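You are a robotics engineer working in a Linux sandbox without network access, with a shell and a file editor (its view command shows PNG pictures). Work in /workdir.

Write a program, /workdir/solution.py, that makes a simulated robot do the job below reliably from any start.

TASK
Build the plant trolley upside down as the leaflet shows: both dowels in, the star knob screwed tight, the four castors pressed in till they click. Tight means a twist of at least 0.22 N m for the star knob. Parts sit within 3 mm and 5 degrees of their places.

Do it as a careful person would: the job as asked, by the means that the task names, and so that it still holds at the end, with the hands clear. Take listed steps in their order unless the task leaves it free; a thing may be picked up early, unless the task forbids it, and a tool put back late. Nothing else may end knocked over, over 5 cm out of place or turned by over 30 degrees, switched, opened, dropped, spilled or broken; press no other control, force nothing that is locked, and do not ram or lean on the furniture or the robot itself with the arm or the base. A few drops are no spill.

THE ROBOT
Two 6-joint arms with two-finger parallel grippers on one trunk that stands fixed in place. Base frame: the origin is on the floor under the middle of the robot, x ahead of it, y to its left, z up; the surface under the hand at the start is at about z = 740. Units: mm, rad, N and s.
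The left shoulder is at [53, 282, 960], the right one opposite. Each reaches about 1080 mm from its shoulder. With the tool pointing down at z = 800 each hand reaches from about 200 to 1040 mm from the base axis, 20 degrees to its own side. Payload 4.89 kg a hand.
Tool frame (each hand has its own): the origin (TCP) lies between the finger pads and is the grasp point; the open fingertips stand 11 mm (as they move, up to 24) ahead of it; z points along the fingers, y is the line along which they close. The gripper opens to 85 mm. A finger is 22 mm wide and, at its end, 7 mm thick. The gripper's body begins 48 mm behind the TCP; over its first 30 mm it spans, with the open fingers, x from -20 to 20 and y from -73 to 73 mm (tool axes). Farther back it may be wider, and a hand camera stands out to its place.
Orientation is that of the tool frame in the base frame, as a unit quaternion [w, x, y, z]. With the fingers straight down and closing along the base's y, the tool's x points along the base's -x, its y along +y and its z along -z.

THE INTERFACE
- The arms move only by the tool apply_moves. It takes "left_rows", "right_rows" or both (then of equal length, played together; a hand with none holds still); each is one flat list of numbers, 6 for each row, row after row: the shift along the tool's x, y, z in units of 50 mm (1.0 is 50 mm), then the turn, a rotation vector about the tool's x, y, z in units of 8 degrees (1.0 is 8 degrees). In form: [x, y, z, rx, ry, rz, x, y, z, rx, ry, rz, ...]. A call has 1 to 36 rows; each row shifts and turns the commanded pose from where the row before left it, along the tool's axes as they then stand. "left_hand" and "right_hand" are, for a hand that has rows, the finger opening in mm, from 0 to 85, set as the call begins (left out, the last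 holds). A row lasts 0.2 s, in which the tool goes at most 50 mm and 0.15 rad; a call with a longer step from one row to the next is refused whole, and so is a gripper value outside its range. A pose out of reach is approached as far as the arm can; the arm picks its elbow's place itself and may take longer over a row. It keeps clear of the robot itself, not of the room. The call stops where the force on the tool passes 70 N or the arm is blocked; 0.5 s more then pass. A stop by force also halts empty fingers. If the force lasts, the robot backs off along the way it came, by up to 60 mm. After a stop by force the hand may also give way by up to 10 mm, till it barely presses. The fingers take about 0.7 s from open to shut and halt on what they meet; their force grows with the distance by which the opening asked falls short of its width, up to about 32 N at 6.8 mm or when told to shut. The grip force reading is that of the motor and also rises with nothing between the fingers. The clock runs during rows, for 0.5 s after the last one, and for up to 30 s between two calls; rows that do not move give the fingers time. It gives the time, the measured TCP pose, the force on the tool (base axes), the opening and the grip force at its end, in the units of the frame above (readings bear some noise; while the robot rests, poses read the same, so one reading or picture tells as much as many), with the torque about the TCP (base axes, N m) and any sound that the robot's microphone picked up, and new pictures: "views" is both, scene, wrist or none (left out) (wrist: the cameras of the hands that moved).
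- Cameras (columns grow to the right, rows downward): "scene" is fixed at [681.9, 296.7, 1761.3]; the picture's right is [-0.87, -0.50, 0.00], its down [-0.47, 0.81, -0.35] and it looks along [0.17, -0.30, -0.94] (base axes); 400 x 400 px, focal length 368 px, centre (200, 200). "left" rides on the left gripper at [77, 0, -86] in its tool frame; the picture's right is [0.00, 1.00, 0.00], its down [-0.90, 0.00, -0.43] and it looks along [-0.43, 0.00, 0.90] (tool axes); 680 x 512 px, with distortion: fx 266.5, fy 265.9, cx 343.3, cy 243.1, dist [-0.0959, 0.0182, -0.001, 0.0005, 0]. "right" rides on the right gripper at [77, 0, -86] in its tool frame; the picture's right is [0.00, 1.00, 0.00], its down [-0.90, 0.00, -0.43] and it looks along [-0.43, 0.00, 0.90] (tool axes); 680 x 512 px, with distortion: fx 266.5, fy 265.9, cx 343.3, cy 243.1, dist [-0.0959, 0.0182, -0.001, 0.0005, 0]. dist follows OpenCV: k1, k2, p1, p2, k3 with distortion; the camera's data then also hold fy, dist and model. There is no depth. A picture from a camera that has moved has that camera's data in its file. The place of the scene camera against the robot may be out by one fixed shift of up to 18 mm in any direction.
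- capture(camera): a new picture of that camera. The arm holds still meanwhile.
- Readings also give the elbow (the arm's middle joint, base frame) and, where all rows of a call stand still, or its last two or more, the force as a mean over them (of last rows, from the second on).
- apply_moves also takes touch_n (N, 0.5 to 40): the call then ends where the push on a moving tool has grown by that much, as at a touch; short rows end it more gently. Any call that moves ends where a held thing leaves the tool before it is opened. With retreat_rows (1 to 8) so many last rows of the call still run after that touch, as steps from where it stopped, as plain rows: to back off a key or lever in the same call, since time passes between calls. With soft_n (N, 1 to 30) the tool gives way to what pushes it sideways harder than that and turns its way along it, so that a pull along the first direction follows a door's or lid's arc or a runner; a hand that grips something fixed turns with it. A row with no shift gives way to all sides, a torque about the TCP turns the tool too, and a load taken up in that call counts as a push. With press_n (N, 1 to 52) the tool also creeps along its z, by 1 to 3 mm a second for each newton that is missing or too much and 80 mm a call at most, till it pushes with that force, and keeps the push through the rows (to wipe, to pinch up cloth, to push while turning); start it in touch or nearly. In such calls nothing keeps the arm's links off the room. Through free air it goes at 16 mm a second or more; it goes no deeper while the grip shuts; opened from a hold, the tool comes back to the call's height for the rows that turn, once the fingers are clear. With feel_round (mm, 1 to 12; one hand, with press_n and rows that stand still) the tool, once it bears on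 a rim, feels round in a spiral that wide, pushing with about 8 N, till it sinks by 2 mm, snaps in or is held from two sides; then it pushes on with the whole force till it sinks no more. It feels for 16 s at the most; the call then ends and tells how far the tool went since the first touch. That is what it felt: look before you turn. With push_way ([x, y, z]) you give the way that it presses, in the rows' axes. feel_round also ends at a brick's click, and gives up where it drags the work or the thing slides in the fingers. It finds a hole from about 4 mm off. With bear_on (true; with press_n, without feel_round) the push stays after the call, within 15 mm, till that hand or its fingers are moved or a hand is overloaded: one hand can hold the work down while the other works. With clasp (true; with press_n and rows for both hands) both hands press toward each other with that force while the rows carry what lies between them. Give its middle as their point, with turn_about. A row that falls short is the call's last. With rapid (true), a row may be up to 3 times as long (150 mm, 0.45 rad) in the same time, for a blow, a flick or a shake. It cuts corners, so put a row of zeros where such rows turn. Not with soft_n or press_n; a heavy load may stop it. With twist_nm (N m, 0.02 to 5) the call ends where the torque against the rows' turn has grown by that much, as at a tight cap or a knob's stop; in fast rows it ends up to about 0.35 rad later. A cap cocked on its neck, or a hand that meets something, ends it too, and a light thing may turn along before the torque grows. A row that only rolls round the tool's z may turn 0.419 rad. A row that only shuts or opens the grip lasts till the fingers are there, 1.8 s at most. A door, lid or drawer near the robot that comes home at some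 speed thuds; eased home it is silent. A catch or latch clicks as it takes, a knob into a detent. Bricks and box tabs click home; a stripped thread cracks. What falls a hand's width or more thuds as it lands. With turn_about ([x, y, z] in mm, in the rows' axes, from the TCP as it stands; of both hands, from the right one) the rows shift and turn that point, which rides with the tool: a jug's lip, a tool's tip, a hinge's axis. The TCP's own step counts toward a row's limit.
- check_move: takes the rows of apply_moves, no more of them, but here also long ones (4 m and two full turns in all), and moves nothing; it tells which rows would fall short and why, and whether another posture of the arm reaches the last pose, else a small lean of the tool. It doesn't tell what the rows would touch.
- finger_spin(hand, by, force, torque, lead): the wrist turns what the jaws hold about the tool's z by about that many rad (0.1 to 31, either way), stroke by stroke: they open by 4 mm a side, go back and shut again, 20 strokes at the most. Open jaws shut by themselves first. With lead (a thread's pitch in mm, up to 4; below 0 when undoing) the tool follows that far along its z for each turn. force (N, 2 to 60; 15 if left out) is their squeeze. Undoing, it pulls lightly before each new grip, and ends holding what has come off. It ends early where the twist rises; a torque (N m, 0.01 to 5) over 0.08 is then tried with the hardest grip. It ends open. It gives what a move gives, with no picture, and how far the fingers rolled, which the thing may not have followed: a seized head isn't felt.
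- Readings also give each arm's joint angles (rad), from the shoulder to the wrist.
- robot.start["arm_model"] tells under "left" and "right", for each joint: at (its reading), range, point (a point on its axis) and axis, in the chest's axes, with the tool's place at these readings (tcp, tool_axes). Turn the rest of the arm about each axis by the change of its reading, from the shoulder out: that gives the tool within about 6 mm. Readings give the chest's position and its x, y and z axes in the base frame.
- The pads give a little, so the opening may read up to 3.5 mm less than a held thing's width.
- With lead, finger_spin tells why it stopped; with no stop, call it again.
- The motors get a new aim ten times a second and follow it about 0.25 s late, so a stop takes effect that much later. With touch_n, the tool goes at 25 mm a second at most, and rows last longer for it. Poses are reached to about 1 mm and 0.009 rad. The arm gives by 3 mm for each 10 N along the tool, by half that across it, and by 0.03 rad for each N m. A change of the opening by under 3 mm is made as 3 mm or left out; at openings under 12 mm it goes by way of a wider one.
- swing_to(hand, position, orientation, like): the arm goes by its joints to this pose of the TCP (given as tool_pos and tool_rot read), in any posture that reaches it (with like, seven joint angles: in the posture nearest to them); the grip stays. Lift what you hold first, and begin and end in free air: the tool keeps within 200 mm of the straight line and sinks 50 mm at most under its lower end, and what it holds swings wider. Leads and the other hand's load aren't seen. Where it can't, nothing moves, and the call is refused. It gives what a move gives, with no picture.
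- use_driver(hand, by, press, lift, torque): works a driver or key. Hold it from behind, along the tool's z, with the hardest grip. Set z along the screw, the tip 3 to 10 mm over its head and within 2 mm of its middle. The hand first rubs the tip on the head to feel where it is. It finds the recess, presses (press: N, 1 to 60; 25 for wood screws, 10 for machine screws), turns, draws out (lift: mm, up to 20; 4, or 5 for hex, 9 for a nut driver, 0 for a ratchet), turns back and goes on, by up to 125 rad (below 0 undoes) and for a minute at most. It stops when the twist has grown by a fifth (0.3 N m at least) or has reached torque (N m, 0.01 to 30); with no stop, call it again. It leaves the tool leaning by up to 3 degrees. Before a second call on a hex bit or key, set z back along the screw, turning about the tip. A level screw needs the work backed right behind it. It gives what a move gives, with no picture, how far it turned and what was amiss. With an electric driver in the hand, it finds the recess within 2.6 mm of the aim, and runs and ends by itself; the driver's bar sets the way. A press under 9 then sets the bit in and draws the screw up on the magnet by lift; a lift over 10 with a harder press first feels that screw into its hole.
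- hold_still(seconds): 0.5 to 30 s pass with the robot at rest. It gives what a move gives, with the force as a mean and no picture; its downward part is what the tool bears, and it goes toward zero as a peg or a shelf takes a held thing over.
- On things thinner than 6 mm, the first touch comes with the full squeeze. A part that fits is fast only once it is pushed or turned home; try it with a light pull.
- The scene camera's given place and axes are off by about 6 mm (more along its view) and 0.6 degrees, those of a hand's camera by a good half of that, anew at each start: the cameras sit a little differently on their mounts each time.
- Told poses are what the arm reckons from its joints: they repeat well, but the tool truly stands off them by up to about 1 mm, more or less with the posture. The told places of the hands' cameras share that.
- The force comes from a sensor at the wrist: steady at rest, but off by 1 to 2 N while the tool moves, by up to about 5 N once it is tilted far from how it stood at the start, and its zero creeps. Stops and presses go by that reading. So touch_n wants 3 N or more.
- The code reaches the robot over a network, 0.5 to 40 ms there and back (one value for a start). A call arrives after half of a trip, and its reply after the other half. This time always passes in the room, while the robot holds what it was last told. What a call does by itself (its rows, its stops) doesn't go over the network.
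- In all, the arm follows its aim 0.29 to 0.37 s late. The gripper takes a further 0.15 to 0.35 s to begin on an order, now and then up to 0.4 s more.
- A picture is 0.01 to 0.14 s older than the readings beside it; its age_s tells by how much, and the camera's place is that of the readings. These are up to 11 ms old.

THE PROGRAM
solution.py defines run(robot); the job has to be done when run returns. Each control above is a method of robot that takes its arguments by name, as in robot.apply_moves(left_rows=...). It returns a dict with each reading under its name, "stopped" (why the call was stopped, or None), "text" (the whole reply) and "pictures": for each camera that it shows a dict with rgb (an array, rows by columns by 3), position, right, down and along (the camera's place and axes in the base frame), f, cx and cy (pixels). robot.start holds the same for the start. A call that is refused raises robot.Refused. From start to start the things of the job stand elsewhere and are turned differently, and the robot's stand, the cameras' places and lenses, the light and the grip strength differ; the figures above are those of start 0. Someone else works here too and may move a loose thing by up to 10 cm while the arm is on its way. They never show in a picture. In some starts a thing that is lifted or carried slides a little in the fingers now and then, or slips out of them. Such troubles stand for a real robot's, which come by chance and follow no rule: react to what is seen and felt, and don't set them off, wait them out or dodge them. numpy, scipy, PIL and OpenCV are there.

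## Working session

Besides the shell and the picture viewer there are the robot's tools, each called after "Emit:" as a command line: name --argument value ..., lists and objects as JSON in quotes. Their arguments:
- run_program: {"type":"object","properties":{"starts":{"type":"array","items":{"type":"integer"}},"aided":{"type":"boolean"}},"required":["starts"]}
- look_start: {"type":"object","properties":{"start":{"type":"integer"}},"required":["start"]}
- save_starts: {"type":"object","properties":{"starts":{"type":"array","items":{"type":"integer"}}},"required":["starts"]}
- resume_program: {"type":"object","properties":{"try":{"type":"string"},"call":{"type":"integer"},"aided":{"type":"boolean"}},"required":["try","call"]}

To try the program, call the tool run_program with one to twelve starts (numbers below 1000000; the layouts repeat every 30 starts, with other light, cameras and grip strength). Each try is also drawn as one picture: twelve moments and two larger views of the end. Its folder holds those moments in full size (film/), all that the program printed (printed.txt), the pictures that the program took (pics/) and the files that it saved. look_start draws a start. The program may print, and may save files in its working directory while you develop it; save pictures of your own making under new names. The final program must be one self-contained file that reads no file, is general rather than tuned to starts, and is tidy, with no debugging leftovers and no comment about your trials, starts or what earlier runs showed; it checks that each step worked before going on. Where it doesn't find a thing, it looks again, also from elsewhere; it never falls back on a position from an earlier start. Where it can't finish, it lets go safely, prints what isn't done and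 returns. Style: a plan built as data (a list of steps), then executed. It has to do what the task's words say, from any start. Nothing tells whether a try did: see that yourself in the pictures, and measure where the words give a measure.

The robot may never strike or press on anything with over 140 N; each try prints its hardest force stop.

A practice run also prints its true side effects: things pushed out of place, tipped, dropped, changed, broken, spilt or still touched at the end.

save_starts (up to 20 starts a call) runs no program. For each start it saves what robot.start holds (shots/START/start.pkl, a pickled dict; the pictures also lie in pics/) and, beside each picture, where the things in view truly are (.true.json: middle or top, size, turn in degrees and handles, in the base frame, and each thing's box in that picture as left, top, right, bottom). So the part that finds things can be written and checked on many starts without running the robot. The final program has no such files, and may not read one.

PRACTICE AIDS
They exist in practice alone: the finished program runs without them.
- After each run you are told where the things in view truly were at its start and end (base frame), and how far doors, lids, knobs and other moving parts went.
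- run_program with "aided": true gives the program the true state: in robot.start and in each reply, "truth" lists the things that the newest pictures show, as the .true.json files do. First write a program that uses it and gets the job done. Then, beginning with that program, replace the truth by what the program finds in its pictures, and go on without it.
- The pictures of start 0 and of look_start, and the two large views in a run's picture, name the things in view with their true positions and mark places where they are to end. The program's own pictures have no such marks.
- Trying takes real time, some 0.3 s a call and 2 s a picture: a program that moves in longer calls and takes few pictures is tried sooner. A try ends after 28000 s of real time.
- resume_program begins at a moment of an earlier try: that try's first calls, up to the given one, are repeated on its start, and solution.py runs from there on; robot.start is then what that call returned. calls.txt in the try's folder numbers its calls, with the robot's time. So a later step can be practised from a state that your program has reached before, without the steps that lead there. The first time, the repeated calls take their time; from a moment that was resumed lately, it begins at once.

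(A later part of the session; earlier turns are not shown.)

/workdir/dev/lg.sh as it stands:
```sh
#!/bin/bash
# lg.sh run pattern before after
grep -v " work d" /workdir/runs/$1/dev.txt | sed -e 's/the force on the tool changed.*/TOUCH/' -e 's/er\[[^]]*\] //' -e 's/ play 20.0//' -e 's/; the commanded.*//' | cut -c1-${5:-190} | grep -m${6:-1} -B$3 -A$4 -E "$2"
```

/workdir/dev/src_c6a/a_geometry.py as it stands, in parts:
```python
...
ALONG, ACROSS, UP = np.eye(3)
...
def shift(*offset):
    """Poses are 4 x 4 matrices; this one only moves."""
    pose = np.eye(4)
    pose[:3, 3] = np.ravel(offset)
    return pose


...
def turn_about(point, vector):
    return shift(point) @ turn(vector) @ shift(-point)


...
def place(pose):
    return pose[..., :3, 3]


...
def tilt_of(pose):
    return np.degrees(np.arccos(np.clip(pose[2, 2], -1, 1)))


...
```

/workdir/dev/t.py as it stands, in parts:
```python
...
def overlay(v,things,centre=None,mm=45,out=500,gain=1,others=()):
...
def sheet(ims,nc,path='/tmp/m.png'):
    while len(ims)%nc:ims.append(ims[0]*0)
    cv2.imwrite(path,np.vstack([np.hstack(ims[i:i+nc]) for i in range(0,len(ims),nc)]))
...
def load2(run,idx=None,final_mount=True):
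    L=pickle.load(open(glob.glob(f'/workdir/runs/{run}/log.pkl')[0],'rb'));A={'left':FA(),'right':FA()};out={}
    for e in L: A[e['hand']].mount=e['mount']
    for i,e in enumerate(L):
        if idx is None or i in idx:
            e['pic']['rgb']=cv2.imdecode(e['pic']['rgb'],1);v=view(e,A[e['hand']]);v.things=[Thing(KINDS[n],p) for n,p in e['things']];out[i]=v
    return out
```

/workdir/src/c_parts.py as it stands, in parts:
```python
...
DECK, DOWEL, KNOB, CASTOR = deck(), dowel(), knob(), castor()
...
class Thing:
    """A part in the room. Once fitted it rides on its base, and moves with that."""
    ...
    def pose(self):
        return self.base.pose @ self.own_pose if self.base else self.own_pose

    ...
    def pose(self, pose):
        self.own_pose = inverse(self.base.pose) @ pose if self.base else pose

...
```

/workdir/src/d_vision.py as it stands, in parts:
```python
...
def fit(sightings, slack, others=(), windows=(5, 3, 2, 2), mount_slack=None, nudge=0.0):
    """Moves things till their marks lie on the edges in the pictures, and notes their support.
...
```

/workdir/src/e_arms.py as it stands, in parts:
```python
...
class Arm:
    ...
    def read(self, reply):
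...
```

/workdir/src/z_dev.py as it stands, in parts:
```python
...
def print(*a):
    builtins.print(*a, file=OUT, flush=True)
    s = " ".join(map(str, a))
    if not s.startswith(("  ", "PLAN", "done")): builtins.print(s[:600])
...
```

```bash
cd /workdir; dev/lg.sh 030_start28 "slipped out" 22 40; cat dev/t.py
```

```text
  [65 151s] l touch_n=5 p[962.3 110.1 797.5] e[0.4 0.2 0.2] F[ 1.3 -2.6  0.7]  gap 9.9 spare 51 roll 117  
  [66 153s] l  p[962.4 110.1 797.4] e[0.5 0.2 6. ] F[-0.5 -1.   9.7]  gap 9.9 spare 52 roll 117  
  [67 154s] l  p[962.6 110.1 797.4] e[0.7 0.2 7.5] F[-0.7 -1.  11.1]  gap 9.9 spare 52 roll 117  
  v22 located dowel at [965.9 101.4 768.3] yaw -70.1 tilt 0.0 sup 0.66 | err [ 0.9  1.4 -4.7] true yaw -95.0 tilt 0 <<<<
PLAN dowel [899.9 231.9 768.3] left cost 0.35 w 10 gc 0.0 askew 0 | az -30 lean 35 cam 0.6 spare 193 roll 153 -> [965.2 -18.2 772.4] az -45 lean 35 cam 0.6 spare 45 roll 154 
  v24 located dowel at [901.  231.5 766.9] yaw -30.2 tilt 0.0 sup 0.66 | err [ 1.   1.5 -1.1] true yaw -90.0 tilt 0
  [84 180s] l jaws=0 p[894.7 235.9 793.8] e[ 0.4  0.5 -0.2] F[ 2.4 -0.7  0.8]  gap 9.9 spare 191 roll 153  
  v25 hold d[-0.2 -0.  -0.1  0.  -0.   0. ] dowel at [933.1  14.3 806.8] yaw -45.0 tilt 0.5 sup 0.69 | err [ 0.1  1.3 -1.2] true yaw -103.0 tilt 1
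  v26 hold d[ 0.3 -0.   0.2  0.   0.   0. ] dowel at [965.5 -18.6 790.6] yaw -45.0 tilt 0.5 sup 0.70 | err [ 0.5  1.4 -1.4] true yaw -103.0 tilt 1
  [93 193s] l touch_n=5 p[959.8 -13.3 798.8] e[0. 0. 0.] F[2.3 0.2 1.4]  gap 9.9 spare 43 roll 154 TOUCH
  [94 194s] l  p[959.9 -13.3 798.6] e[0.1 0.  5.8] F[0.7 1.  9.1]  gap 9.9 spare 44 roll 154  
  [95 196s] l  p[960.  -13.3 798.6] e[0.2 0.  7.5] F[ 0.4  0.8 10.7]  gap 9.9 spare 44 roll 154  
  v28 located dowel at [965.7 -18.5 768.7] yaw -45.0 tilt 0.0 sup 0.64 | err [ 0.7  1.5 -4.3] true yaw -103.0 tilt 0 <<<<
done: put in the dowels
PLAN lower batten [934.9 303.8 773.6] left cost 0.81 w 40 gc 0.2 askew 12 | az -12 lean 45 cam 0.7 spare 238 roll 168 -> [965.   41.7 778.8] az -90 lean 45 cam 0.7 spare 9 roll 92 
  v30 located lower batten at [934.9 303.7 774.2] yaw 0.1 tilt 0.0 sup 0.87 | err [-0.1  1.7  0.2] true yaw 0.0 tilt 0
  [111 220s] l jaws=0 p[883.6 303.8 793.1] e[-0.2  0.1  1.3] F[4.2 0.5 4.9]  gap 40.0 spare 238 roll 168  
lay the lower batten over stud and dowels: PRACTICE DROP of the lower batten near [963.6 118.9 824.5]
PLAN lower batten [973.1 136.3 778.8] left cost 14.53 w 40 gc 0.0 askew 0 | az -54 lean 40 cam 0.6 spare 116 roll 132 -> [677.5 100.  749. ] az -60 lean 40 cam 0.6 spare 389 roll 128 LAY DOW
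  v34 located lower batten at [973.2 136.3 778.9] yaw 125.8 tilt 0.0 sup 0.92 | err [ 0.2  1.3 -0.1] true yaw -54.0 tilt 0
  [129 259s] l jaws=0 p[943.8 176.4 797.1] e[-0.8  0.3 -0.1] F[ 1.6 -0.2  0.2]  gap 40.0 spare 117 roll 132  
  [131 262s] l jaws=None p[805.9 160.4 828.6] e[0. 0. 0.] F[ 2.3 -0.1 -0.1]  gap 0.0 spare 248 roll 130 the held thing left the tool
lay the lower batten over stud and dowels: the lower batten slipped out of the fingers
PLAN lower batten [925.5 132.1 787.7] left cost 15.62 w 40 gc 0.0 askew 0 | az -32 lean 48 cam 0.7 spare 204 roll 133 -> [677.5 100.  749. ] az -60 lean 40 cam 0.6 spare 389 roll 128 LAY DOW
  v38 located lower batten at [925.3 132.2 788.4] yaw 128.4 tilt 20.4 sup 0.90 | err [0.3 2.2 0.4] true yaw -52.0 tilt 21
  [144 292s] l jaws=0 p[888.9 167.7 801.2] e[-0.3  0.  -0.2] F[3.1 0.4 1.1]  gap 40.0 spare 205 roll 133  
  v39 hold d[-0.5  0.1  0.2  0.1  0.2 -0.2] lower batten at [677.5 100.  770.6] yaw 120.0 tilt 0.1 sup 0.80 | err [ 0.5  2.  -0.4] true yaw -60.0 tilt 0
  [149 301s] l touch_n=5 p[653.3 142.3 767.8] e[0. 0. 0.] F[ 2.  -0.7  0.3]  gap 40.0 spare 388 roll 128 TOUCH
PLAN lower batten [677.6  99.9 749.1] left cost 0.42 w 40 gc 0.1 askew 0 | az -60 lean 45 cam 0.7 spare 397 roll 128 -> [965.   41.7 778.8] az -90 lean 45 cam 0.7 spare 9 roll 92 
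  v41 located lower batten at [677.5  99.9 748.7] yaw 120.0 tilt 0.0 sup 0.90 | err [ 0.5  1.9 -0.3] true yaw -60.0 tilt 0
  [161 320s] l jaws=0 p[652.3 143.9 766.2] e[ 0.3 -0.2 -0.2] F[0.9 0.2 1.6]  gap 40.0 spare 397 roll 129  
  [163 324s] l jaws=None p[810.  141.1 817.7] e[0. 0. 0.] F[ 0.7 -0.9 -0.7]  gap 0.0 spare 212 roll 108 the held thing left the tool
lay the lower batten over stud and dowels: the lower batten slipped out of the fingers
PLAN lower batten [748.1  99.4 748.4] left cost 0.40 w 40 gc 0.1 askew 0 | az -72 lean 45 cam 0.7 spare 298 roll 112 -> [965.   41.7 778.8] az -90 lean 45 cam 0.7 spare 9 roll 92 
  v47 located lower batten at [748.1 101.6 748.6] yaw 108.5 tilt 0.0 sup 0.88 | err [ 0.1  1.6 -0.4] true yaw -72.0 tilt 0
  [182 369s] l jaws=0 p[732.1 150.1 766.5] e[0.1 0.1 0.3] F[ 1.2 -0.6 -0.4]  gap 40.0 spare 298 roll 112  
  v48 hold d[ 1.4  0.1  0.5 -0.  -0.4  0. ] lower batten at [965.   85.8 831.2] yaw 90.2 tilt 0.5 sup 0.84 | err [0.  0.8 0.2] true yaw -90.0 tilt 0
  v49 hold d[-0.1 -0.1 -0.3  0.  -0.1 -0. ] lower batten at [965.   42.4 813.3] yaw 90.2 tilt 0.2 sup 0.82 | err [0.  1.4 0.3] true yaw -90.0 tilt 0
  [189 381s] l touch_n=5 p[965.1  94.2 799.3] e[0. 0. 0.] F[ 0.  -1.   0.5]  gap 40.0 spare 10 roll 92 TOUCH
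  [190 383s] l  p[965.3  94.2 799.2] e[ 0.2 -0.   5.9] F[-1.7 -1.6  9.8]  gap 40.0 spare 9 roll 92  
  [191 384s] l  p[965.3  94.2 799.2] e[ 0.2 -0.   7.5] F[-4.1 -0.7 12.2]  gap 40.0 spare 9 roll 92  
  v51 located lower batten at [965.5  42.6 778.8] yaw 90.2 tilt 0.0 sup 0.85 | err [ 0.5  1.6 -0.2] true yaw -90.0 tilt 0
done: lay the lower batten over stud and dowels
PLAN upper batten [934.8 389.8 773.6] left cost 0.60 w 40 gc 0.3 askew 18 | az 18 lean 40 cam 0.6 spare 224 roll -170 -> [965.2  42.  778.2] az 0 lean 40 cam 0.6 spare 109 roll -165 
  v53 located upper batten at [934.8 389.7 774.2] yaw 0.1 tilt 0.0 sup 0.97 | err [-0.2  1.7  0.2] true yaw 0.0 tilt 0
  [209 416s] l jaws=0 p[886.5 389.7 793.3] e[0.7 0.1 0.8] F[2.4 0.7 4.7]  gap 40.0 spare 223 roll -170  
lay the upper batten across it: PRACTICE DROP of the upper batten near [932.4 404.3 792.3]
PLAN upper batten [932.9 404.9 773.8] left cost 0.14 w 40 gc 0.1 askew 6 | az 25 lean 40 cam 0.6 spare 215 roll -163 -> [965.2  42.  778.2] az 0 lean 40 cam 0.6 spare 109 roll -165 
  v57 located upper batten at [932.8 404.8 773.7] yaw 19.0 tilt 0.0 sup 0.92 | err [-0.2  1.8 -0.3] true yaw 19.0 tilt 0
  [224 443s] l jaws=0 p[886.5 388.2 792.5] e[ 0.  -0.6  0.6] F[2.2 0.7 5. ]  gap 40.0 spare 215 roll -163  
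  v58 hold d[ 0.9 -0.3  0.6 -0.   0.   0.1] upper batten at [921.2  41.7 829.9] yaw 0.1 tilt 0.1 sup 0.92 | err [ 0.2  1.7 -0.1] true yaw 0.0 tilt 0
  v59 hold d[ 0.2 -0.1  0.2 -0.  -0.   0. ] upper batten at [965.9  42.1 813.1] yaw 0.1 tilt 0.3 sup 0.91 | err [-0.1  2.1  0.1] true yaw 0.0 tilt 0
  [232 458s] l touch_n=5 p[915.7  41.  797.6] e[0. 0. 0.] F[3.3 0.2 1.9]  gap 40.0 spare 109 roll -165 TOUCH
  [233 459s] l  p[915.7  40.9 797.4] e[ 0.  -0.1  5.8] F[ 2.2  1.1 12. ]  gap 40.0 spare 110 roll -165  
  [234 460s] l  p[915.6  40.9 797.3] e[-0.1 -0.1  7.4] F[ 1.7  1.2 13.3]  gap 40.0 spare 110 roll -165  
  v61 located upper batten at [966.2  41.8 778.9] yaw 0.2 tilt 0.0 sup 0.97 | err [ 0.2  1.8 -0.1] true yaw 0.0 tilt 0
done: lay the upper batten across it
PLAN star knob [ 850.1 -130.3  770.6] left cost 0.66 w 35.5 gc 0.0 askew 0 | az -60 lean 45 cam 0.7 spare 101 roll 149 -> [965.7  41.5 804.5] az -26 lean 45 cam 0.7 spare 97 roll 170 
  v63 located star knob at [ 850.3 -128.3  771.9] yaw -59.9 tilt 0.0 sup 0.65 | err [0.3 1.7 0.7] true yaw 0.0 tilt 0
  [252 493s] l jaws=0 p[ 845.7 -120.3  781.7] e[ 0.2 -0.2 -0.2] F[ 1.9 -1.4  0.7]  gap 35.6 spare 103 roll 149  
  v64 hold d[-0.1 -0.1  0.4 -0.   0.1  0. ] star knob at [925.5  60.9 837.7] yaw -26.2 tilt 0.6 sup 0.71 | err [-0.5  1.9 -0.5] true yaw 33.0 tilt 0
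  v65 hold d[ 0.  -0.   0.5 -0.   0.1  0. ] star knob at [965.6  41.5 820.9] yaw -26.2 tilt 0.6 sup 0.72 | err [-0.3  1.5 -0.3] true yaw 33.0 tilt 0
  [260 505s] l touch_n=5 p[956.6  44.7 822.1] e[ 0.  -0.8  2.5] F[ 2.7 -0.3  4.4]  gap 35.6 spare 98 roll 170  
import pickle,glob,time,sys,types
exec(''.join(open(f).read() for f in sorted(glob.glob('/workdir/src/[a-y]_*.py'))))
DEBUG=0
np.set_printoptions(precision=2,suppress=True,linewidth=200)
class FA:
    def __init__(s):s.mount=np.eye(4);s.load=None
def view(e,arm):
    arm.pose=shift(e['p']);arm.pose[:3,:3]=e['R'];arm.gap=e['gap'];v=View(e['pic'],arm);v.rgb=e['pic']['rgb'];v.e=e;return v
def load(s):
    L=pickle.load(open(f'/workdir/runs/{"017" if s==1 else "018"}_start{s}/log.pkl','rb'));A={'left':FA(),'right':FA()}
    return [view(e,A[e['hand']]) for e in L]
def overlay(v,things,centre=None,mm=45,out=500,gain=1,others=()):
    if centre is None: s=out/680;M=np.array([[s,0,0],[0,s,0.]]);size=(out,int(512*s))
    else:
        u,w=v.project(np.array(centre,float));s=out/2/(mm*266/norm(centre-place(v.camera))*1.1);M=np.array([[s,0,out/2-u*s],[0,s,out/2-w*s]]);size=(out,out)
    im=cv2.warpAffine(v.rgb[:,:,::-1],M,size,flags=cv2.INTER_CUBIC)
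    if gain!=1:im=np.clip((im-45.)*gain,0,255).astype(np.uint8)
    for t in things:
        P,_=v.outline(t,others)
        for q in v.project(P)@M[:,:2].T+M[:,2]: cv2.circle(im,(int(q[0]*16),int(q[1]*16)),16 if s>1.5 else 8,(0,255,0),-1,cv2.LINE_AA,4)
    return im
def sheet(ims,nc,path='/tmp/m.png'):
    while len(ims)%nc:ims.append(ims[0]*0)
    cv2.imwrite(path,np.vstack([np.hstack(ims[i:i+nc]) for i in range(0,len(ims),nc)]))
def nominal():
    T=lambda sh,p,yaw:Thing(sh,shift(p)@turn(yaw*UP))
    return dict(deck=T(DECK,(965,40,770),90),low=T(LOWER,(935,302,774),0),up=T(UPPER,(935,388,774),0),d0=T(DOWEL,(840,230,768),0),d1=T(DOWEL,(900,230,768),0),knob=T(KNOB,(850,-130,771.7),0),
      **{f'c{i}':T(CASTOR,(x,y-11,803),-90) for i,(x,y) in enumerate([(845,-215),(925,-215),(845,-300),(925,-300)])})
def six(M): return np.r_[place(M),turn_of(M)]
from scipy.spatial import cKDTree
def shapefit(make,x,cases,ws=(6,5,4,3,2,2),lam=20):
    x=np.array(x,float)
    for w in ws:
        sh=make(x);D=[cKDTree(make(x+d*.02).edges[:,0]) for d in np.eye(len(x))];A=[];B=[]
        for pose,v in cases:
            t=Thing(sh,pose);P,T=v.outline(t,())
            if len(P)<5:continue
            m,st,G=v.measure(P,T,w);G=G@pose[:3,:3];L=carry(inverse(pose),P)
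            J=np.array([(np.clip(d.data[d.query(L)[1]]-L,-.05,.05)*G).sum(1)/.02 for d in D]).T
            k=np.sqrt(st/(1+(3*m/w)**2));A.append(J*k[:,None]);B.append(m*k)
        A=np.vstack(A);B=np.concatenate(B);x=x+np.linalg.solve(A.T@A+np.eye(len(x))*lam,A.T@B)
    print(x,round(B.std(),3),len(B));return x
MOUNTS=pickle.load(open('/workdir/dev/mounts.pkl','rb'))
KINDS={k.name:k for k in (DECK,DOWEL,LOWER,UPPER,KNOB,CASTOR)}
def load2(run,idx=None,final_mount=True):
    L=pickle.load(open(glob.glob(f'/workdir/runs/{run}/log.pkl')[0],'rb'));A={'left':FA(),'right':FA()};out={}
    for e in L: A[e['hand']].mount=e['mount']
    for i,e in enumerate(L):
        if idx is None or i in idx:
            e['pic']['rgb']=cv2.imdecode(e['pic']['rgb'],1);v=view(e,A[e['hand']]);v.things=[Thing(KINDS[n],p) for n,p in e['things']];out[i]=v
    return out
```

```bash
cd /workdir; dev/lg.sh 030_start30 "PRACTICE DROP of the castor" 6 14; grep -h -A4 -E "touch_n=5" runs/030_start2{0,4,8}/dev.txt | grep -A4 "gap 35" | cut -c1-150 | head -40
```

```text
  v57 located star knob at [964.9  40.1 804. ] yaw -66.4 tilt 0.0 sup 0.80 | err [-0.1  0.1 -0.2] true yaw -6.0 tilt 0
done: screw the star knob tight
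PLAN castor [ 844.7 -227.8  803.1] left cost 0.80 w 23 gc 0.1 askew 0 | az -90 lean 60 cam 0.9 spare 18 roll 125 -> [1074.3   29.4  820. ] az -33 lean 60 cam 0.9 spare 8 roll 167 
  [319 773s] l jaws=85 p[ 847.4 -151.8  870.9] e[ 2.5 -1.2  0.3] F[-3.1  0.8 -2.5]  gap 85.1 spare 53 roll 121  
  v59 located castor at [ 844.7 -225.9  803.5] yaw -89.6 tilt 0.0 sup 0.68 | err [-0.3 -0.7  0.4] true yaw -90.0 tilt 0
  [329 787s] l jaws=0 p[ 844.6 -209.3  805.9] e[ 0.  -0.6 -0.1] F[-3.1 -0.1 -1.8]  gap 23.3 spare 21 roll 126  
press in the castors: PRACTICE DROP of the castor near [ 903.1 -143.7  834.5]
PLAN castor [ 844.5 -312.5  803.5] right cost 3.11 w 23 gc 0.1 askew 0 | az -90 lean 55 cam 0.8 spare 76 roll 68 -> [ 632.5 -155.   759.8] az 80 lean 3 cam -0.1 spare 302 roll 68 LAY DOWN
  v63 located castor at [ 844.8 -311.5  804.7] yaw -90.3 tilt 0.0 sup 0.72 | err [-0.2 -1.2  1.6] true yaw -90.0 tilt 0
  [347 842s] r jaws=0 p[ 845.1 -296.7  809.2] e[ 0.2 -0.4  0.8] F[ 2.2 -2.9  1.5]  gap 23.3 spare 73 roll 68  
  v64 hold d[-1.   0.6  3.6  0.   3.4  0.3] castor at [ 631.3 -155.3  779. ] yaw -100.2 tilt 54.8 sup 0.65 | err [-0.5 -1.5  1.3] true yaw -100.0 tilt 56
  [352 851s] r touch_n=5 p[ 633.4 -153.3  779.8] e[0. 0. 0.] F[0.2 0.4 0.7]  gap 22.9 spare 312 roll 70 TOUCH
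PLAN castor [ 632.4 -155.8  761.4] left cost 0.62 w 23 gc 0.1 askew 0 | az -100 lean 2 cam 0.0 spare 123 roll 115 -> [1074.3   29.4  820. ] az -33 lean 60 cam 0.9 spare 8 roll 167 
  [356 864s] l jaws=85 p[641.  -89.6 843.1] e[-3.   0.1  0.7] F[ 0.1 -1.2 -1.1]  gap 84.7 spare 150 roll 110  
  v66 located castor at [ 632.4 -153.1  760.4] yaw -95.1 tilt 52.6 sup 0.72 | err [-0.3 -1.5  0.2] true yaw -95.0 tilt 55
  [366 878s] l jaws=0 p[ 632.1 -144.7  776. ] e[-0.7 -0.2  0.5] F[-0.6 -2.   0.2]  gap 22.9 spare 153 roll 113  
  [368 883s] l jaws=None p[1023.    61.4  862.3] e[ 0.8 -2.2 -0.7] F[-3.3  0.3 -4.7]  gap 22.9 spare 55 roll 166  
  v67 hold d[-0.6 -0.1 -0.9  0.  -0.1 -0. ] castor at [1035.6   54.6  859.9] yaw -33.5 tilt 0.4 sup 0.68 | err [-0.4 -0.2  0.8] true yaw -33.0 tilt 3
  v68 hold d[ 0.3  0.  -0.4 -0.  -0.1 -0.1] castor at [1073.1   30.5  844. ] yaw -33.1 tilt 0.2 sup 0.67 | err [-0.8 -0.3  1.9] true yaw -33.0 tilt 3
  [376 894s] l touch_n=5 p[1061.    38.2  831.2] e[0. 0. 0.] F[-3.6 -0.4 -4.5]  gap 22.9 spare 8 roll 168 TOUCH
  [378 913s] l press_n=8 p[1058.6   41.6  823.6] e[-2.4  3.4 -5.6] F[ 4.3 -4.4  2.8]  gap 22.9 spare 11 roll 169  
  [192 359s] l touch_n=5 p[956.1  43.9 821.8] e[-0.1 -0.1  2.2] er[ 0.  -0.1  0.2] F[-0.8 -2.1  1.7]  gap 35.5 spare 98 roll 171  
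  [193 360s] l  p[956.1  43.9 821.8] e[-0.1 -0.1 -0.1] er[-0.   0.   0.2] F[-0.6 -2.1 -1.6] T[-0.01, -0.22, 0.28] gap 35.5 spare 98 roll 171  
  [194 362s] l  p[956.   43.7 826. ] e[-0.2 -0.3  0.2] er[ 0.2 -0.1  0.1] F[-1.1 -1.4 -2.4] T[0.01, -0.32, 0.2] gap 35.5 spare 98 roll 170  
  [195 363s] l  p[956.1  43.8 822. ] e[-0.1 -0.2  0.1] er[0.1 0.1 0.1] F[-1.7 -1.2 -3.3] T[0.02, -0.29, 0.26] gap 35.5 spare 98 roll 170  
  [196 366s] l  p[963.8  49.5 821.7] e[0.1 0.3 4.1] er[-0.1  0.   0.1] F[ 0.6 -1.7  6.6] T[0.16, 0.05, 0.14] gap 35.5 spare 12 roll 102  
--
  [310 737s] l touch_n=5 p[1058.3   38.7  823.8] e[-0.8  0.1  2.3] er[-0.5 -0.3 -0.4] F[-1.1 -1.   1. ]  gap 22.6 spare 10 roll 168  
  [311 738s] l  p[1058.6   38.7  822. ] e[-0.5  0.1 14.7] er[-0.8 -1.5 -0.6] F[-3.6 -0.6 17.7]  gap 22.6 spare 9 roll 168  snap
  [312 740s] l  p[1058.8   38.6  822.2] e[-0.3 -0.   0.7] er[-0.6 -0.8 -0.6] F[-0.8 -1.7 -0.4]  gap 22.6 spare 9 roll 168  snap
--
  [228 425s] l touch_n=5 p[956.1  44.  824.9] e[0. 0. 0.] er[-0.  0. -0.] F[ 3.   1.2 -0.1]  gap 35.5 spare 97 roll 170 the force on the tool changed 
  [229 426s] l  p[956.2  44.  824.9] e[0.1 0.  0. ] er[-0.  0. -0.] F[ 3.2  1.1 -0.2] T[-0.16, 0.35, -0.25] gap 35.5 spare 97 roll 170  
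  [230 427s] l  p[956.2  44.  828.9] e[ 0.1  0.  -0. ] er[-0.  0. -0.] F[ 3.4  1.  -1.1] T[-0.16, 0.3, -0.26] gap 35.5 spare 97 roll 170  
  [231 428s] l  p[956.2  43.8 824.9] e[ 0.1 -0.2  0. ] er[-0.  0. -0.] F[ 3.5  1.2 -0.7] T[-0.15, 0.32, -0.28] gap 35.5 spare 97 roll 170  
  [232 431s] l  p[963.7  49.2 823.7] e[ 0.3 -0.5  3. ] er[-0.2 -0.2  0.2] F[ 2.4 -2.7  3.3] T[-0.06, 0.09, -0.14] gap 35.5 spare 14 roll 102  
--
  [406 908s] l touch_n=5 p[1051.6   46.8  829.4] e[ 0.1 -0.4  1.6] er[-0.3 -0.6  0.3] F[3.3 1.6 3. ]  gap 39.7 spare 8 roll -171  
  [407 910s] l  p[1051.8   46.8  827.2] e[ 0.3 -0.4 14.3] er[-0.3 -1.6  0.4] F[-3.2  4.2 18.7]  gap 39.7 spare 8 roll -172  snap
  [408 912s] l  p[1051.9   46.8  827.4] e[ 0.4 -0.4  0.7] er[-0.1 -0.5  0.2] F[4.3 0.8 2.5]  gap 39.7 spare 7 roll -172  snap
--
  [260 505s] l touch_n=5 p[956.6  44.7 822.1] e[ 0.  -0.8  2.5] er[ 0.  -0.1  0.2] F[ 2.7 -0.3  4.4]  gap 35.6 spare 98 roll 170  
  [261 506s] l  p[956.6  44.7 822.1] e[-0.  -0.8  0.1] er[0.1 0.  0.2] F[2.8 0.  1.7] T[0.08, 0.4, -0.08] gap 35.6 spare 98 roll 170  
  [262 507s] l  p[956.4  44.8 826.2] e[-0.2 -0.7  0.1] er[0.2 0.3 0.2] F[2.8 0.  1.1] T[0.13, 0.38, -0.08] gap 35.6 spare 98 roll 170  
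  [263 509s] l  p[956.9  44.7 822.2] e[ 0.3 -0.8  0.2] er[0.2 0.3 0.2] F[2.6 0.  2.1] T[0.11, 0.43, -0.09] gap 35.6 spare 97 roll 170  
  [264 511s] l  p[965.4  50.7 822.1] e[ 0.1 -0.1  4.2] er[ 0.3 -0.1  0.3] F[ 0.9 -1.3  7. ] T[0.11, 0.09, 0.02] gap 35.6 spare 11 roll 102  
--
  [376 882s] l touch_n=5 p[1059.7   41.5  824.2] e[0. 0. 0.] er[-0.  0.  0.] F[ 3.5 -0.1  3.6]  gap 22.8 spare 10 roll 168 the force on the tool chang
  [377 884s] l  p[1060.    41.3  822.3] e[ 0.3 -0.2 14.6] er[-0.5 -1.2  0.1] F[-0.1  0.9 22.6]  gap 22.8 spare 9 roll 168  snap
  [378 886s] l  p[1060.1   41.2  822.5] e[ 0.4 -0.3  0.7] er[-0.2 -0.6  0.1] F[ 3.3 -0.2  4.9]  gap 22.8 spare 9 roll 168  snap
```

```bash
cd /workdir; cat > dev/e18.py <<'E'
exec(open('/workdir/dev/t.py').read())
V=load2('030_start30',[60,61,79,80,87])
ims=[]
for i in (60,61): 
    v=V[i]; ims.append(overlay(v,[],centre=(923,-175,771),mm=110,out=450)); print([(t['name'],t['centre'],t['tilt']) for t in v.e['truth'] if 'castor' in t['name']])
for i in (79,80):
    v=V[i]; n,h=v.e['load']; t=Thing(CASTOR,v.hand.pose@h); ims.append(overlay(v,[t],centre=t.at,mm=50,out=450))
sheet(ims,2)
E
rm -f /tmp/m.png; python dev/e18.py; grep -A14 "\[196 366s\]" runs/030_start20/dev.txt | cut -c1-150;  grep -A6 "\[264 511s\]" runs/030_start28/dev.txt | cut -c1-150
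```

```text
[('stem castor', [910.0, -176.0, 773.0], 102), ('stem castor', [845.0, -308.0, 790.0], 0), ('stem castor', [925.0, -223.0, 790.0], 0), ('stem castor', [925.0, -308.0, 790.0], 0)]
[('stem castor', [910.0, -176.0, 773.0], 102), ('stem castor', [845.0, -308.0, 790.0], 0), ('stem castor', [925.0, -223.0, 790.0], 0), ('stem castor', [925.0, -308.0, 790.0], 0)]
  [196 366s] l  p[963.8  49.5 821.7] e[0.1 0.3 4.1] er[-0.1  0.   0.1] F[ 0.6 -1.7  6.6] T[0.16, 0.05, 0.14] gap 35.5 spare 12 roll 102  
  [197 367s] l  p[963.8  49.5 821.7] e[ 0.1  0.3 -0. ] er[-0.1  0.   0.1] F[ 0.9 -2.1  0.6] T[0.12, -0.01, 0.11] gap 35.5 spare 12 roll 102  
  [198 368s] l  p[963.5  48.8 823.6] e[-0.2 -0.4 -2.1] er[0.2 0.  0.1] F[ 0.6 -1.9 -7.7] T[0.26, 0.04, 0.03] gap 35.5 spare 12 roll 102  
  [199 370s] l  p[963.3  48.7 821.8] e[-0.4 -0.5  0.1] er[-0.1  0.   0.1] F[-1.8 -2.3 -2.3] T[0.04, 0.05, 0.06] gap 35.5 spare 12 roll 102  
  [201 375s] l  p[956.4  43.8 819.9] e[ 0.7  0.2 -1. ] er[ 0.1 -0.2 -0.2] F[-1.1 -1.5 -1.6] T[0.02, -0.25, 0.2] gap 56.6 spare 98 roll 170  
  [202 376s] l  p[955.6  42.8 821.2] e[-0.1 -0.8  0.2] er[0.2 0.2 0. ] F[-1.  -1.4 -1.5] T[0.05, -0.22, 0.19] gap 56.6 spare 98 roll 170  
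  [211 411s] l  p[956.5  43.7 819. ] e[ 0.9  0.1 -1.1] er[ 0.1 -0.  -0.1] F[-0.8 -1.6 -2.3] T[0.03, -0.31, 0.2] gap 56.6 spare 97 roll 170  
  [212 413s] l  p[955.1  43.5 820.1] e[-0.6 -0.2  0.1] er[ 0.1 -0.  -0.1] F[-1.4 -1.9 -2.3] T[0.04, -0.36, 0.26] gap 56.6 spare 99 roll 170  
  [217 431s] l  p[956.3  43.  818.9] e[ 0.6 -0.6 -0.8] er[ 0.1 -0.  -0.1] F[-1.7 -1.  -1.7] T[-0.01, -0.32, 0.2] gap 56.6 spare 97 roll 170  
  [276 685s] l jaws=0 twist_nm=0.45 p[958.   46.5 813.1] e[0. 0. 0.] er[-0.  0. -0.] F[ 1.7  0.1 -2.2] T[0.06, -0.17, 0.03] gap 35.5 spare 82 roll 147
  [277 686s] l  p[958.6  47.3 813.3] e[ 0.4  0.1 -0.2] er[-0.1  0.3  1.5] F[-2.4 -1.3 -1.7] T[0.34, -0.16, 0.4] gap 35.5 spare 81 roll 146  
  [278 687s] l  p[959.2  47.8 813.1] e[ 0.7  0.3 -0.4] er[-0.3  0.1  1.6] F[ 1.5 -3.5 -1.5] T[-0.15, 0.22, 0.47] gap 35.5 spare 78 roll 144  
  [279 689s] l  p[959.5  48.1 813.2] e[ 0.6  0.4 -0.3] er[-0.1  0.2  1.8] F[-3.5 -1.1 -1.4] T[0.09, 0.13, 0.47] gap 35.5 spare 75 roll 141  
  [280 690s] l  p[959.9  48.1 813.3] e[ 0.7  0.1 -0.2] er[0.  0.3 2.1] F[ 1.3 -2.5 -1.4] T[-0.16, -0.07, 0.91] gap 35.5 spare 71 roll 138  
  [281 692s] l  p[960.3  48.3 813.3] e[ 0.7  0.1 -0.2] er[0.1 0.3 1.9] F[-3.5 -0.7 -1.6] T[0.22, -0.49, 0.85] gap 35.5 spare 67 roll 135  
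  [264 511s] l  p[965.4  50.7 822.1] e[ 0.1 -0.1  4.2] er[ 0.3 -0.1  0.3] F[ 0.9 -1.3  7. ] T[0.11, 0.09, 0.02] gap 35.6 spare 11 roll 102  
  [265 513s] l  p[965.4  50.7 822.1] e[ 0.1 -0.1 -0. ] er[ 0.4 -0.   0.2] F[ 0.  -1.4 -0.4] T[0.05, -0.01, -0.01] gap 35.6 spare 11 roll 102  
  [266 514s] l  p[965.4  49.9 823.8] e[ 0.1 -0.9 -2.3] er[0.4 0.1 0.1] F[ 0.8 -1.1 -8.8] T[0.07, 0.08, -0.05] gap 35.6 spare 10 roll 102  
  [267 515s] l  p[965.5  49.9 822.1] e[ 0.2 -0.9 -0. ] er[ 0.3 -0.1  0.1] F[ 0.8 -1.2 -4.3] T[0.17, 0.03, -0.04] gap 35.6 spare 10 roll 102  
  [305 676s] l  p[957.9  44.9 817.3] e[ 0.1  0.6 -0.4] er[ 0.1 -0.  -0.1] F[3.4 0.3 1.2] T[0.06, 0.48, -0.13] gap 56.4 spare 97 roll 170  
  [312 703s] l  p[957.7  43.6 817.2] e[-0.3 -0.7  0. ] er[-0.3 -0.1  0.2] F[2.9 0.4 1.5] T[0.07, 0.43, -0.14] gap 56.4 spare 97 roll 171  
  [341 826s] l jaws=0 twist_nm=0.45 p[960.   46.8 813.9] e[0. 0. 0.] er[-0.  0. -0.] F[ 7.  -0.2  1.2] T[0.05, 0.31, -0.63] gap 35.6 spare 77 roll 143
```

View /tmp/m.png

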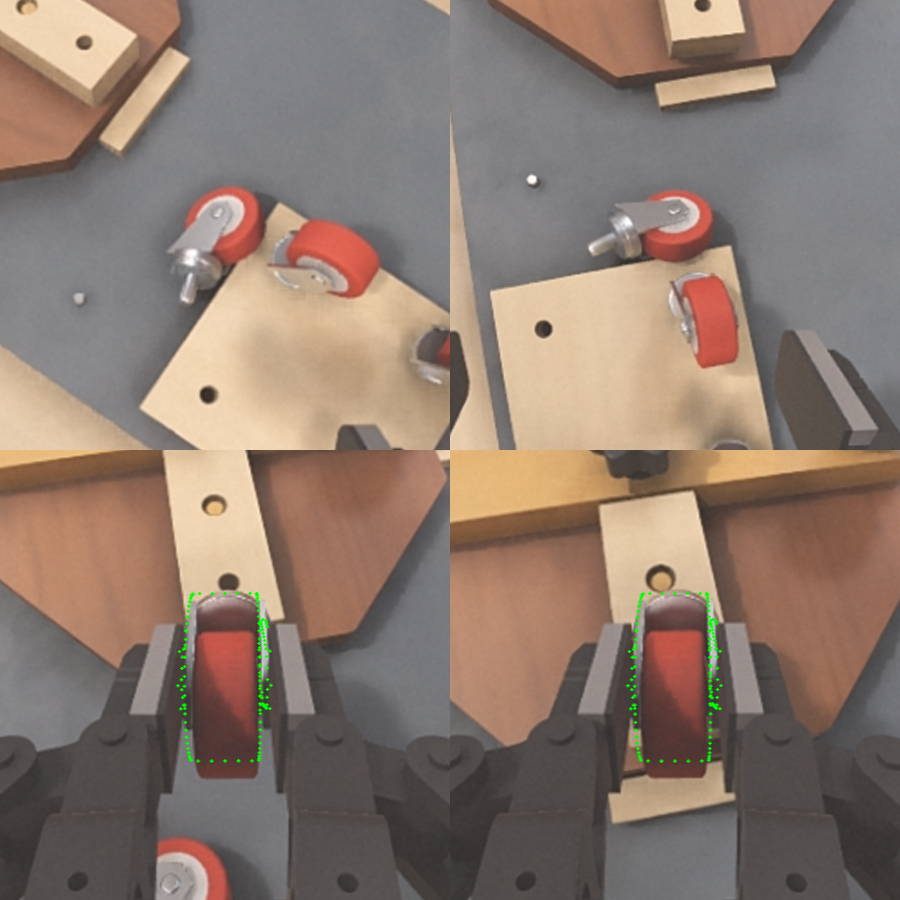

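```bash
cd /workdir; cat > dev/e18.py <<'E'
exec(open('/workdir/dev/t.py').read())
V=load2('030_start30',[73,74,79,80,81,83,85,88,89])
slack=[4, 0.2, 4, 0.1, 5, 0.15]
ims=[]
for i,v in V.items():
    n,h=v.e['load']; v.arm.pose=v.hand.pose; t=Thing(CASTOR,v.hand.pose@h); v.arm.load=t; s=t.pose; R=[]
    for piv in (0,.35,.7):
      for a in range(-75,76,15):
        t.pose=s@turn_about(np.array([-11,0,-31])*piv,a*ACROSS)
        fit([(t,v)],{t:slack},[],(5,3,2)); R.append((round((t.support-(.32 if a==0 else .4))*t.shown,1),piv,a,round(t.support,2),round(t.shown),round(tilt_of(t.pose)),t.pose))
    R.sort(key=lambda r:-r[0]); print(i,[x['tilt'] for x in v.e['truth'] if 'castor' in x['name']],[r[:6] for r in R[:4]],[r[:6] for r in R if r[2]==0][:1])
    t.pose=R[0][-1]; ims.append(overlay(v,[t],centre=t.at,mm=50,out=330))
sheet(ims,3)
E
rm -f /tmp/m.png; python dev/e18.py | sed 's/np.float64//g'
```

```text
73 [102, 0, 0, 0] [((48.7), 0, 0, (0.78), 107, 0), ((48.7), 0.35, 0, (0.78), 107, 0), ((48.7), 0.7, 0, (0.78), 107, 0), ((35.9), 0, -15, (0.74), 105, 15)] [((48.7), 0, 0, (0.78), 107, 0)]
74 [102, 0, 0, 0] [((49.1), 0, 0, (0.78), 106, 0), ((49.1), 0.35, 0, (0.78), 106, 0), ((49.1), 0.7, 0, (0.78), 106, 0), ((40.1), 0, -15, (0.79), 103, 14)] [((49.1), 0, 0, (0.78), 106, 0)]
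79 [102, 0, 0, 41] [((22.9), 0, 0, (0.53), 109, 1), ((22.9), 0.35, 0, (0.53), 109, 1), ((22.9), 0.7, 0, (0.53), 109, 1), ((17.9), 0.35, 30, (0.52), 155, 26)] [((22.9), 0, 0, (0.53), 109, 1)]
80 [102, 0, 0, 41] [((22.2), 0, 0, (0.52), 109, 2), ((22.2), 0.35, 0, (0.52), 109, 2), ((22.2), 0.7, 0, (0.52), 109, 2), ((20.9), 0, 15, (0.56), 129, 16)] [((22.2), 0, 0, (0.52), 109, 2)]
81 [102, 0, 0, 56] [((13.2), 0, 0, (0.44), 110, 1), ((13.2), 0.35, 0, (0.44), 110, 1), ((13.2), 0.7, 0, (0.44), 110, 1), ((11.9), 0.35, -15, (0.51), 106, 12)] [((13.2), 0, 0, (0.44), 110, 1)]
83 [102, 0, 0, 55] [((21.9), 0, 0, (0.52), 107, 2), ((21.9), 0.35, 0, (0.52), 107, 2), ((21.9), 0.7, 0, (0.52), 107, 2), ((18.6), 0.35, 30, (0.52), 158, 30)] [((21.9), 0, 0, (0.52), 107, 2)]
85 [102, 0, 0, 46] [((15.4), 0.35, 30, (0.49), 169, 73), ((13.0), 0, 0, (0.43), 114, 103), ((13.0), 0.35, 0, (0.43), 114, 103), ((13.0), 0.7, 0, (0.43), 114, 103)] [((13.0), 0, 0, (0.43), 114, 103)]
88 [102, 0, 0, 2] [((7.4), 0, 0, (0.38), 127, 2), ((7.4), 0.35, 0, (0.38), 127, 2), ((7.4), 0.7, -15, (0.46), 123, 14), ((7.4), 0.7, 0, (0.38), 127, 2)] [((7.4), 0, 0, (0.38), 127, 2)]
89 [102, 0, 0, 2] [((36.3), 0, 0, (0.62), 119, 2), ((36.3), 0.35, 0, (0.62), 119, 2), ((36.3), 0.7, 0, (0.62), 119, 2), ((33.0), 0, -30, (0.65), 135, 28)] [((36.3), 0, 0, (0.62), 119, 2)]
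```

View /tmp/m.png

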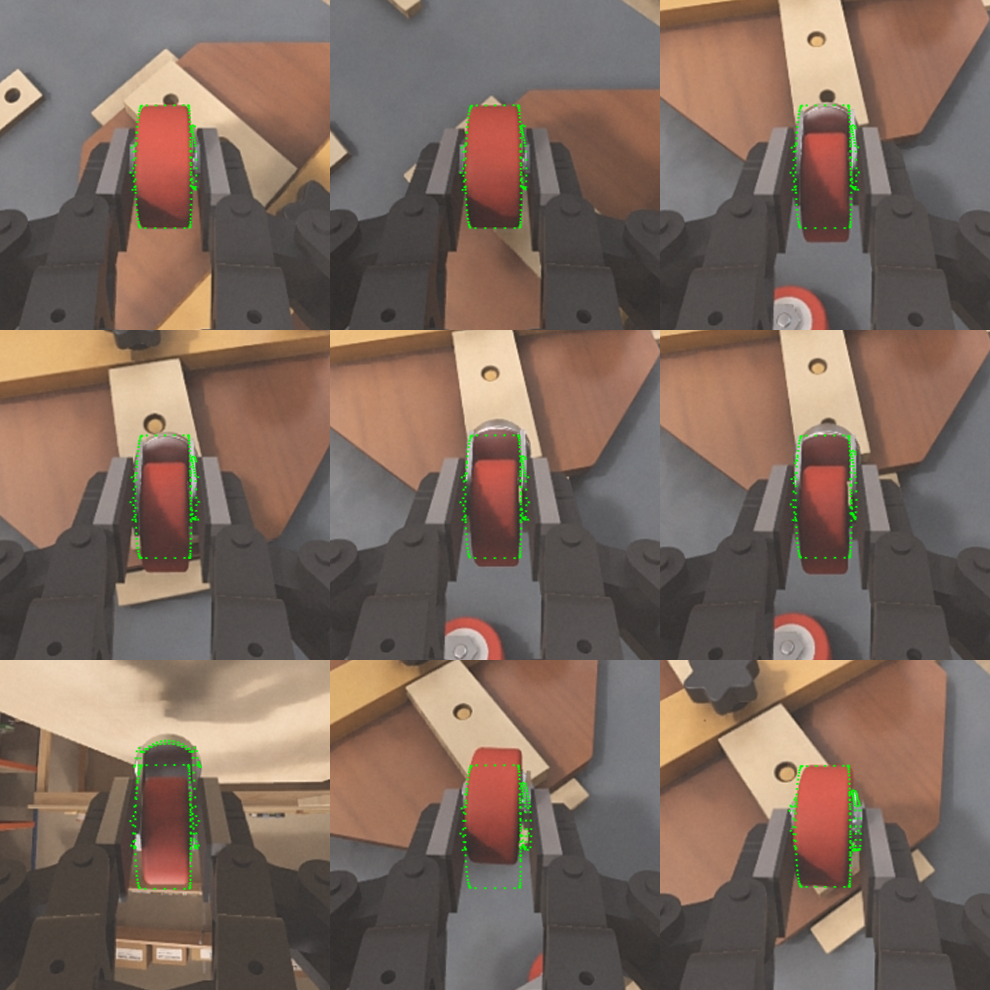

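```bash
cd /workdir; cat > dev/e18.py <<'E'
exec(open('/workdir/dev/t.py').read())
V=load2('030_start30',[73,74,79,80,81,83,85,88,89])
slack=[4, 0.2, 4, 0.1, 5, 0.15]
ims=[]
for i,v in V.items():
    n,h=v.e['load']; v.arm.pose=v.hand.pose; t=Thing(CASTOR,v.hand.pose@h); v.arm.load=t; s=t.pose; R=[]; t0=time.time()
    for x,z,a in product(range(-16,17,8),range(-16,17,8),range(-60,61,20)):
        t.pose=s; idn=not(x or z or a)
        fit([(t,v)],{t:slack},[],(6,3,2),nudge=0) if idn else None
        if not idn:
            t.pose=v.hand.pose@shift(x,0,z)@turn_about(place(h),a*ACROSS)@h
            fit([(t,v)],{t:slack},[],(6,3,2))
        R.append((round((t.support-(.32 if idn else .4))*t.shown,1),x,z,a,round(t.support,2),round(t.shown),round(tilt_of(t.pose)),t.pose))
    R.sort(key=lambda r:-r[0]); print(i,round(time.time()-t0,1),[x['tilt'] for x in v.e['truth'] if 'castor' in x['name']][-1],[r[:7] for r in R[:3]],[r[:7] for r in R if not any(r[1:4])][:1])
    t.pose=R[0][-1]; ims.append(overlay(v,[t],centre=t.at,mm=50,out=330))
sheet(ims,3)
E
rm -f /tmp/m.png; python dev/e18.py | sed 's/np.float64//g'
```

```text
73 1.4 0 [((48.9), 0, 0, 0, (0.78), 107, 0), ((38.4), 0, 0, -20, (0.76), 106, 19), ((29.5), 0, 0, 20, (0.62), 133, 18)] [((48.9), 0, 0, 0, (0.78), 107, 0)]
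74 1.4 0 [((49.4), 0, 0, 0, (0.78), 106, 0), ((41.5), 0, 0, -20, (0.79), 106, 18), ((36.3), 0, 0, 20, (0.68), 129, 18)] [((49.4), 0, 0, 0, (0.78), 106, 0)]
79 1.3 41 [((53.9), -16, 8, 40, (0.73), 164, 39), ((26.2), -16, 8, 20, (0.59), 141, 20), ((24.8), -16, 8, 0, (0.62), 110, 1)] [((21.6), 0, 0, 0, (0.52), 109, 1)]
80 1.0 41 [((45.0), -16, 8, 40, (0.68), 161, 38), ((26.9), -8, 0, 20, (0.58), 146, 22), ((25.1), -16, 8, 60, (0.55), 173, 56)] [((22.5), 0, 0, 0, (0.53), 109, 2)]
81 1.4 56 [((42.5), -16, 8, 60, (0.64), 175, 52), ((27.1), -16, 8, 40, (0.57), 164, 40), ((18.5), -16, 8, 0, (0.57), 107, 2)] [((15.4), 0, 0, 0, (0.46), 111, 1)]
83 1.3 55 [((37.8), -16, 8, 60, (0.62), 174, 56), ((31.1), -16, 8, 40, (0.59), 164, 40), ((27.3), -8, 0, 40, (0.57), 165, 39)] [((22.4), 0, 0, 0, (0.53), 107, 1)]
85 1.3 46 [((39.6), -16, 8, 60, (0.63), 175, 50), ((39.0), -16, 8, 40, (0.63), 167, 62), ((25.1), -8, 8, 20, (0.56), 155, 78)] [((13.7), 0, 0, 0, (0.44), 114, 102)]
88 1.3 2 [((22.8), 0, 16, 0, (0.59), 120, 1), ((21.0), 0, 16, 20, (0.55), 138, 17), ((19.3), 0, 16, -20, (0.56), 120, 19)] [((7.8), 0, 0, 0, (0.38), 126, 2)]
89 1.3 2 [((36.6), 0, 0, 0, (0.63), 119, 2), ((27.2), 0, 0, 20, (0.58), 149, 18), ((26.5), 0, 0, -20, (0.61), 125, 21)] [((36.6), 0, 0, 0, (0.63), 119, 2)]
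```

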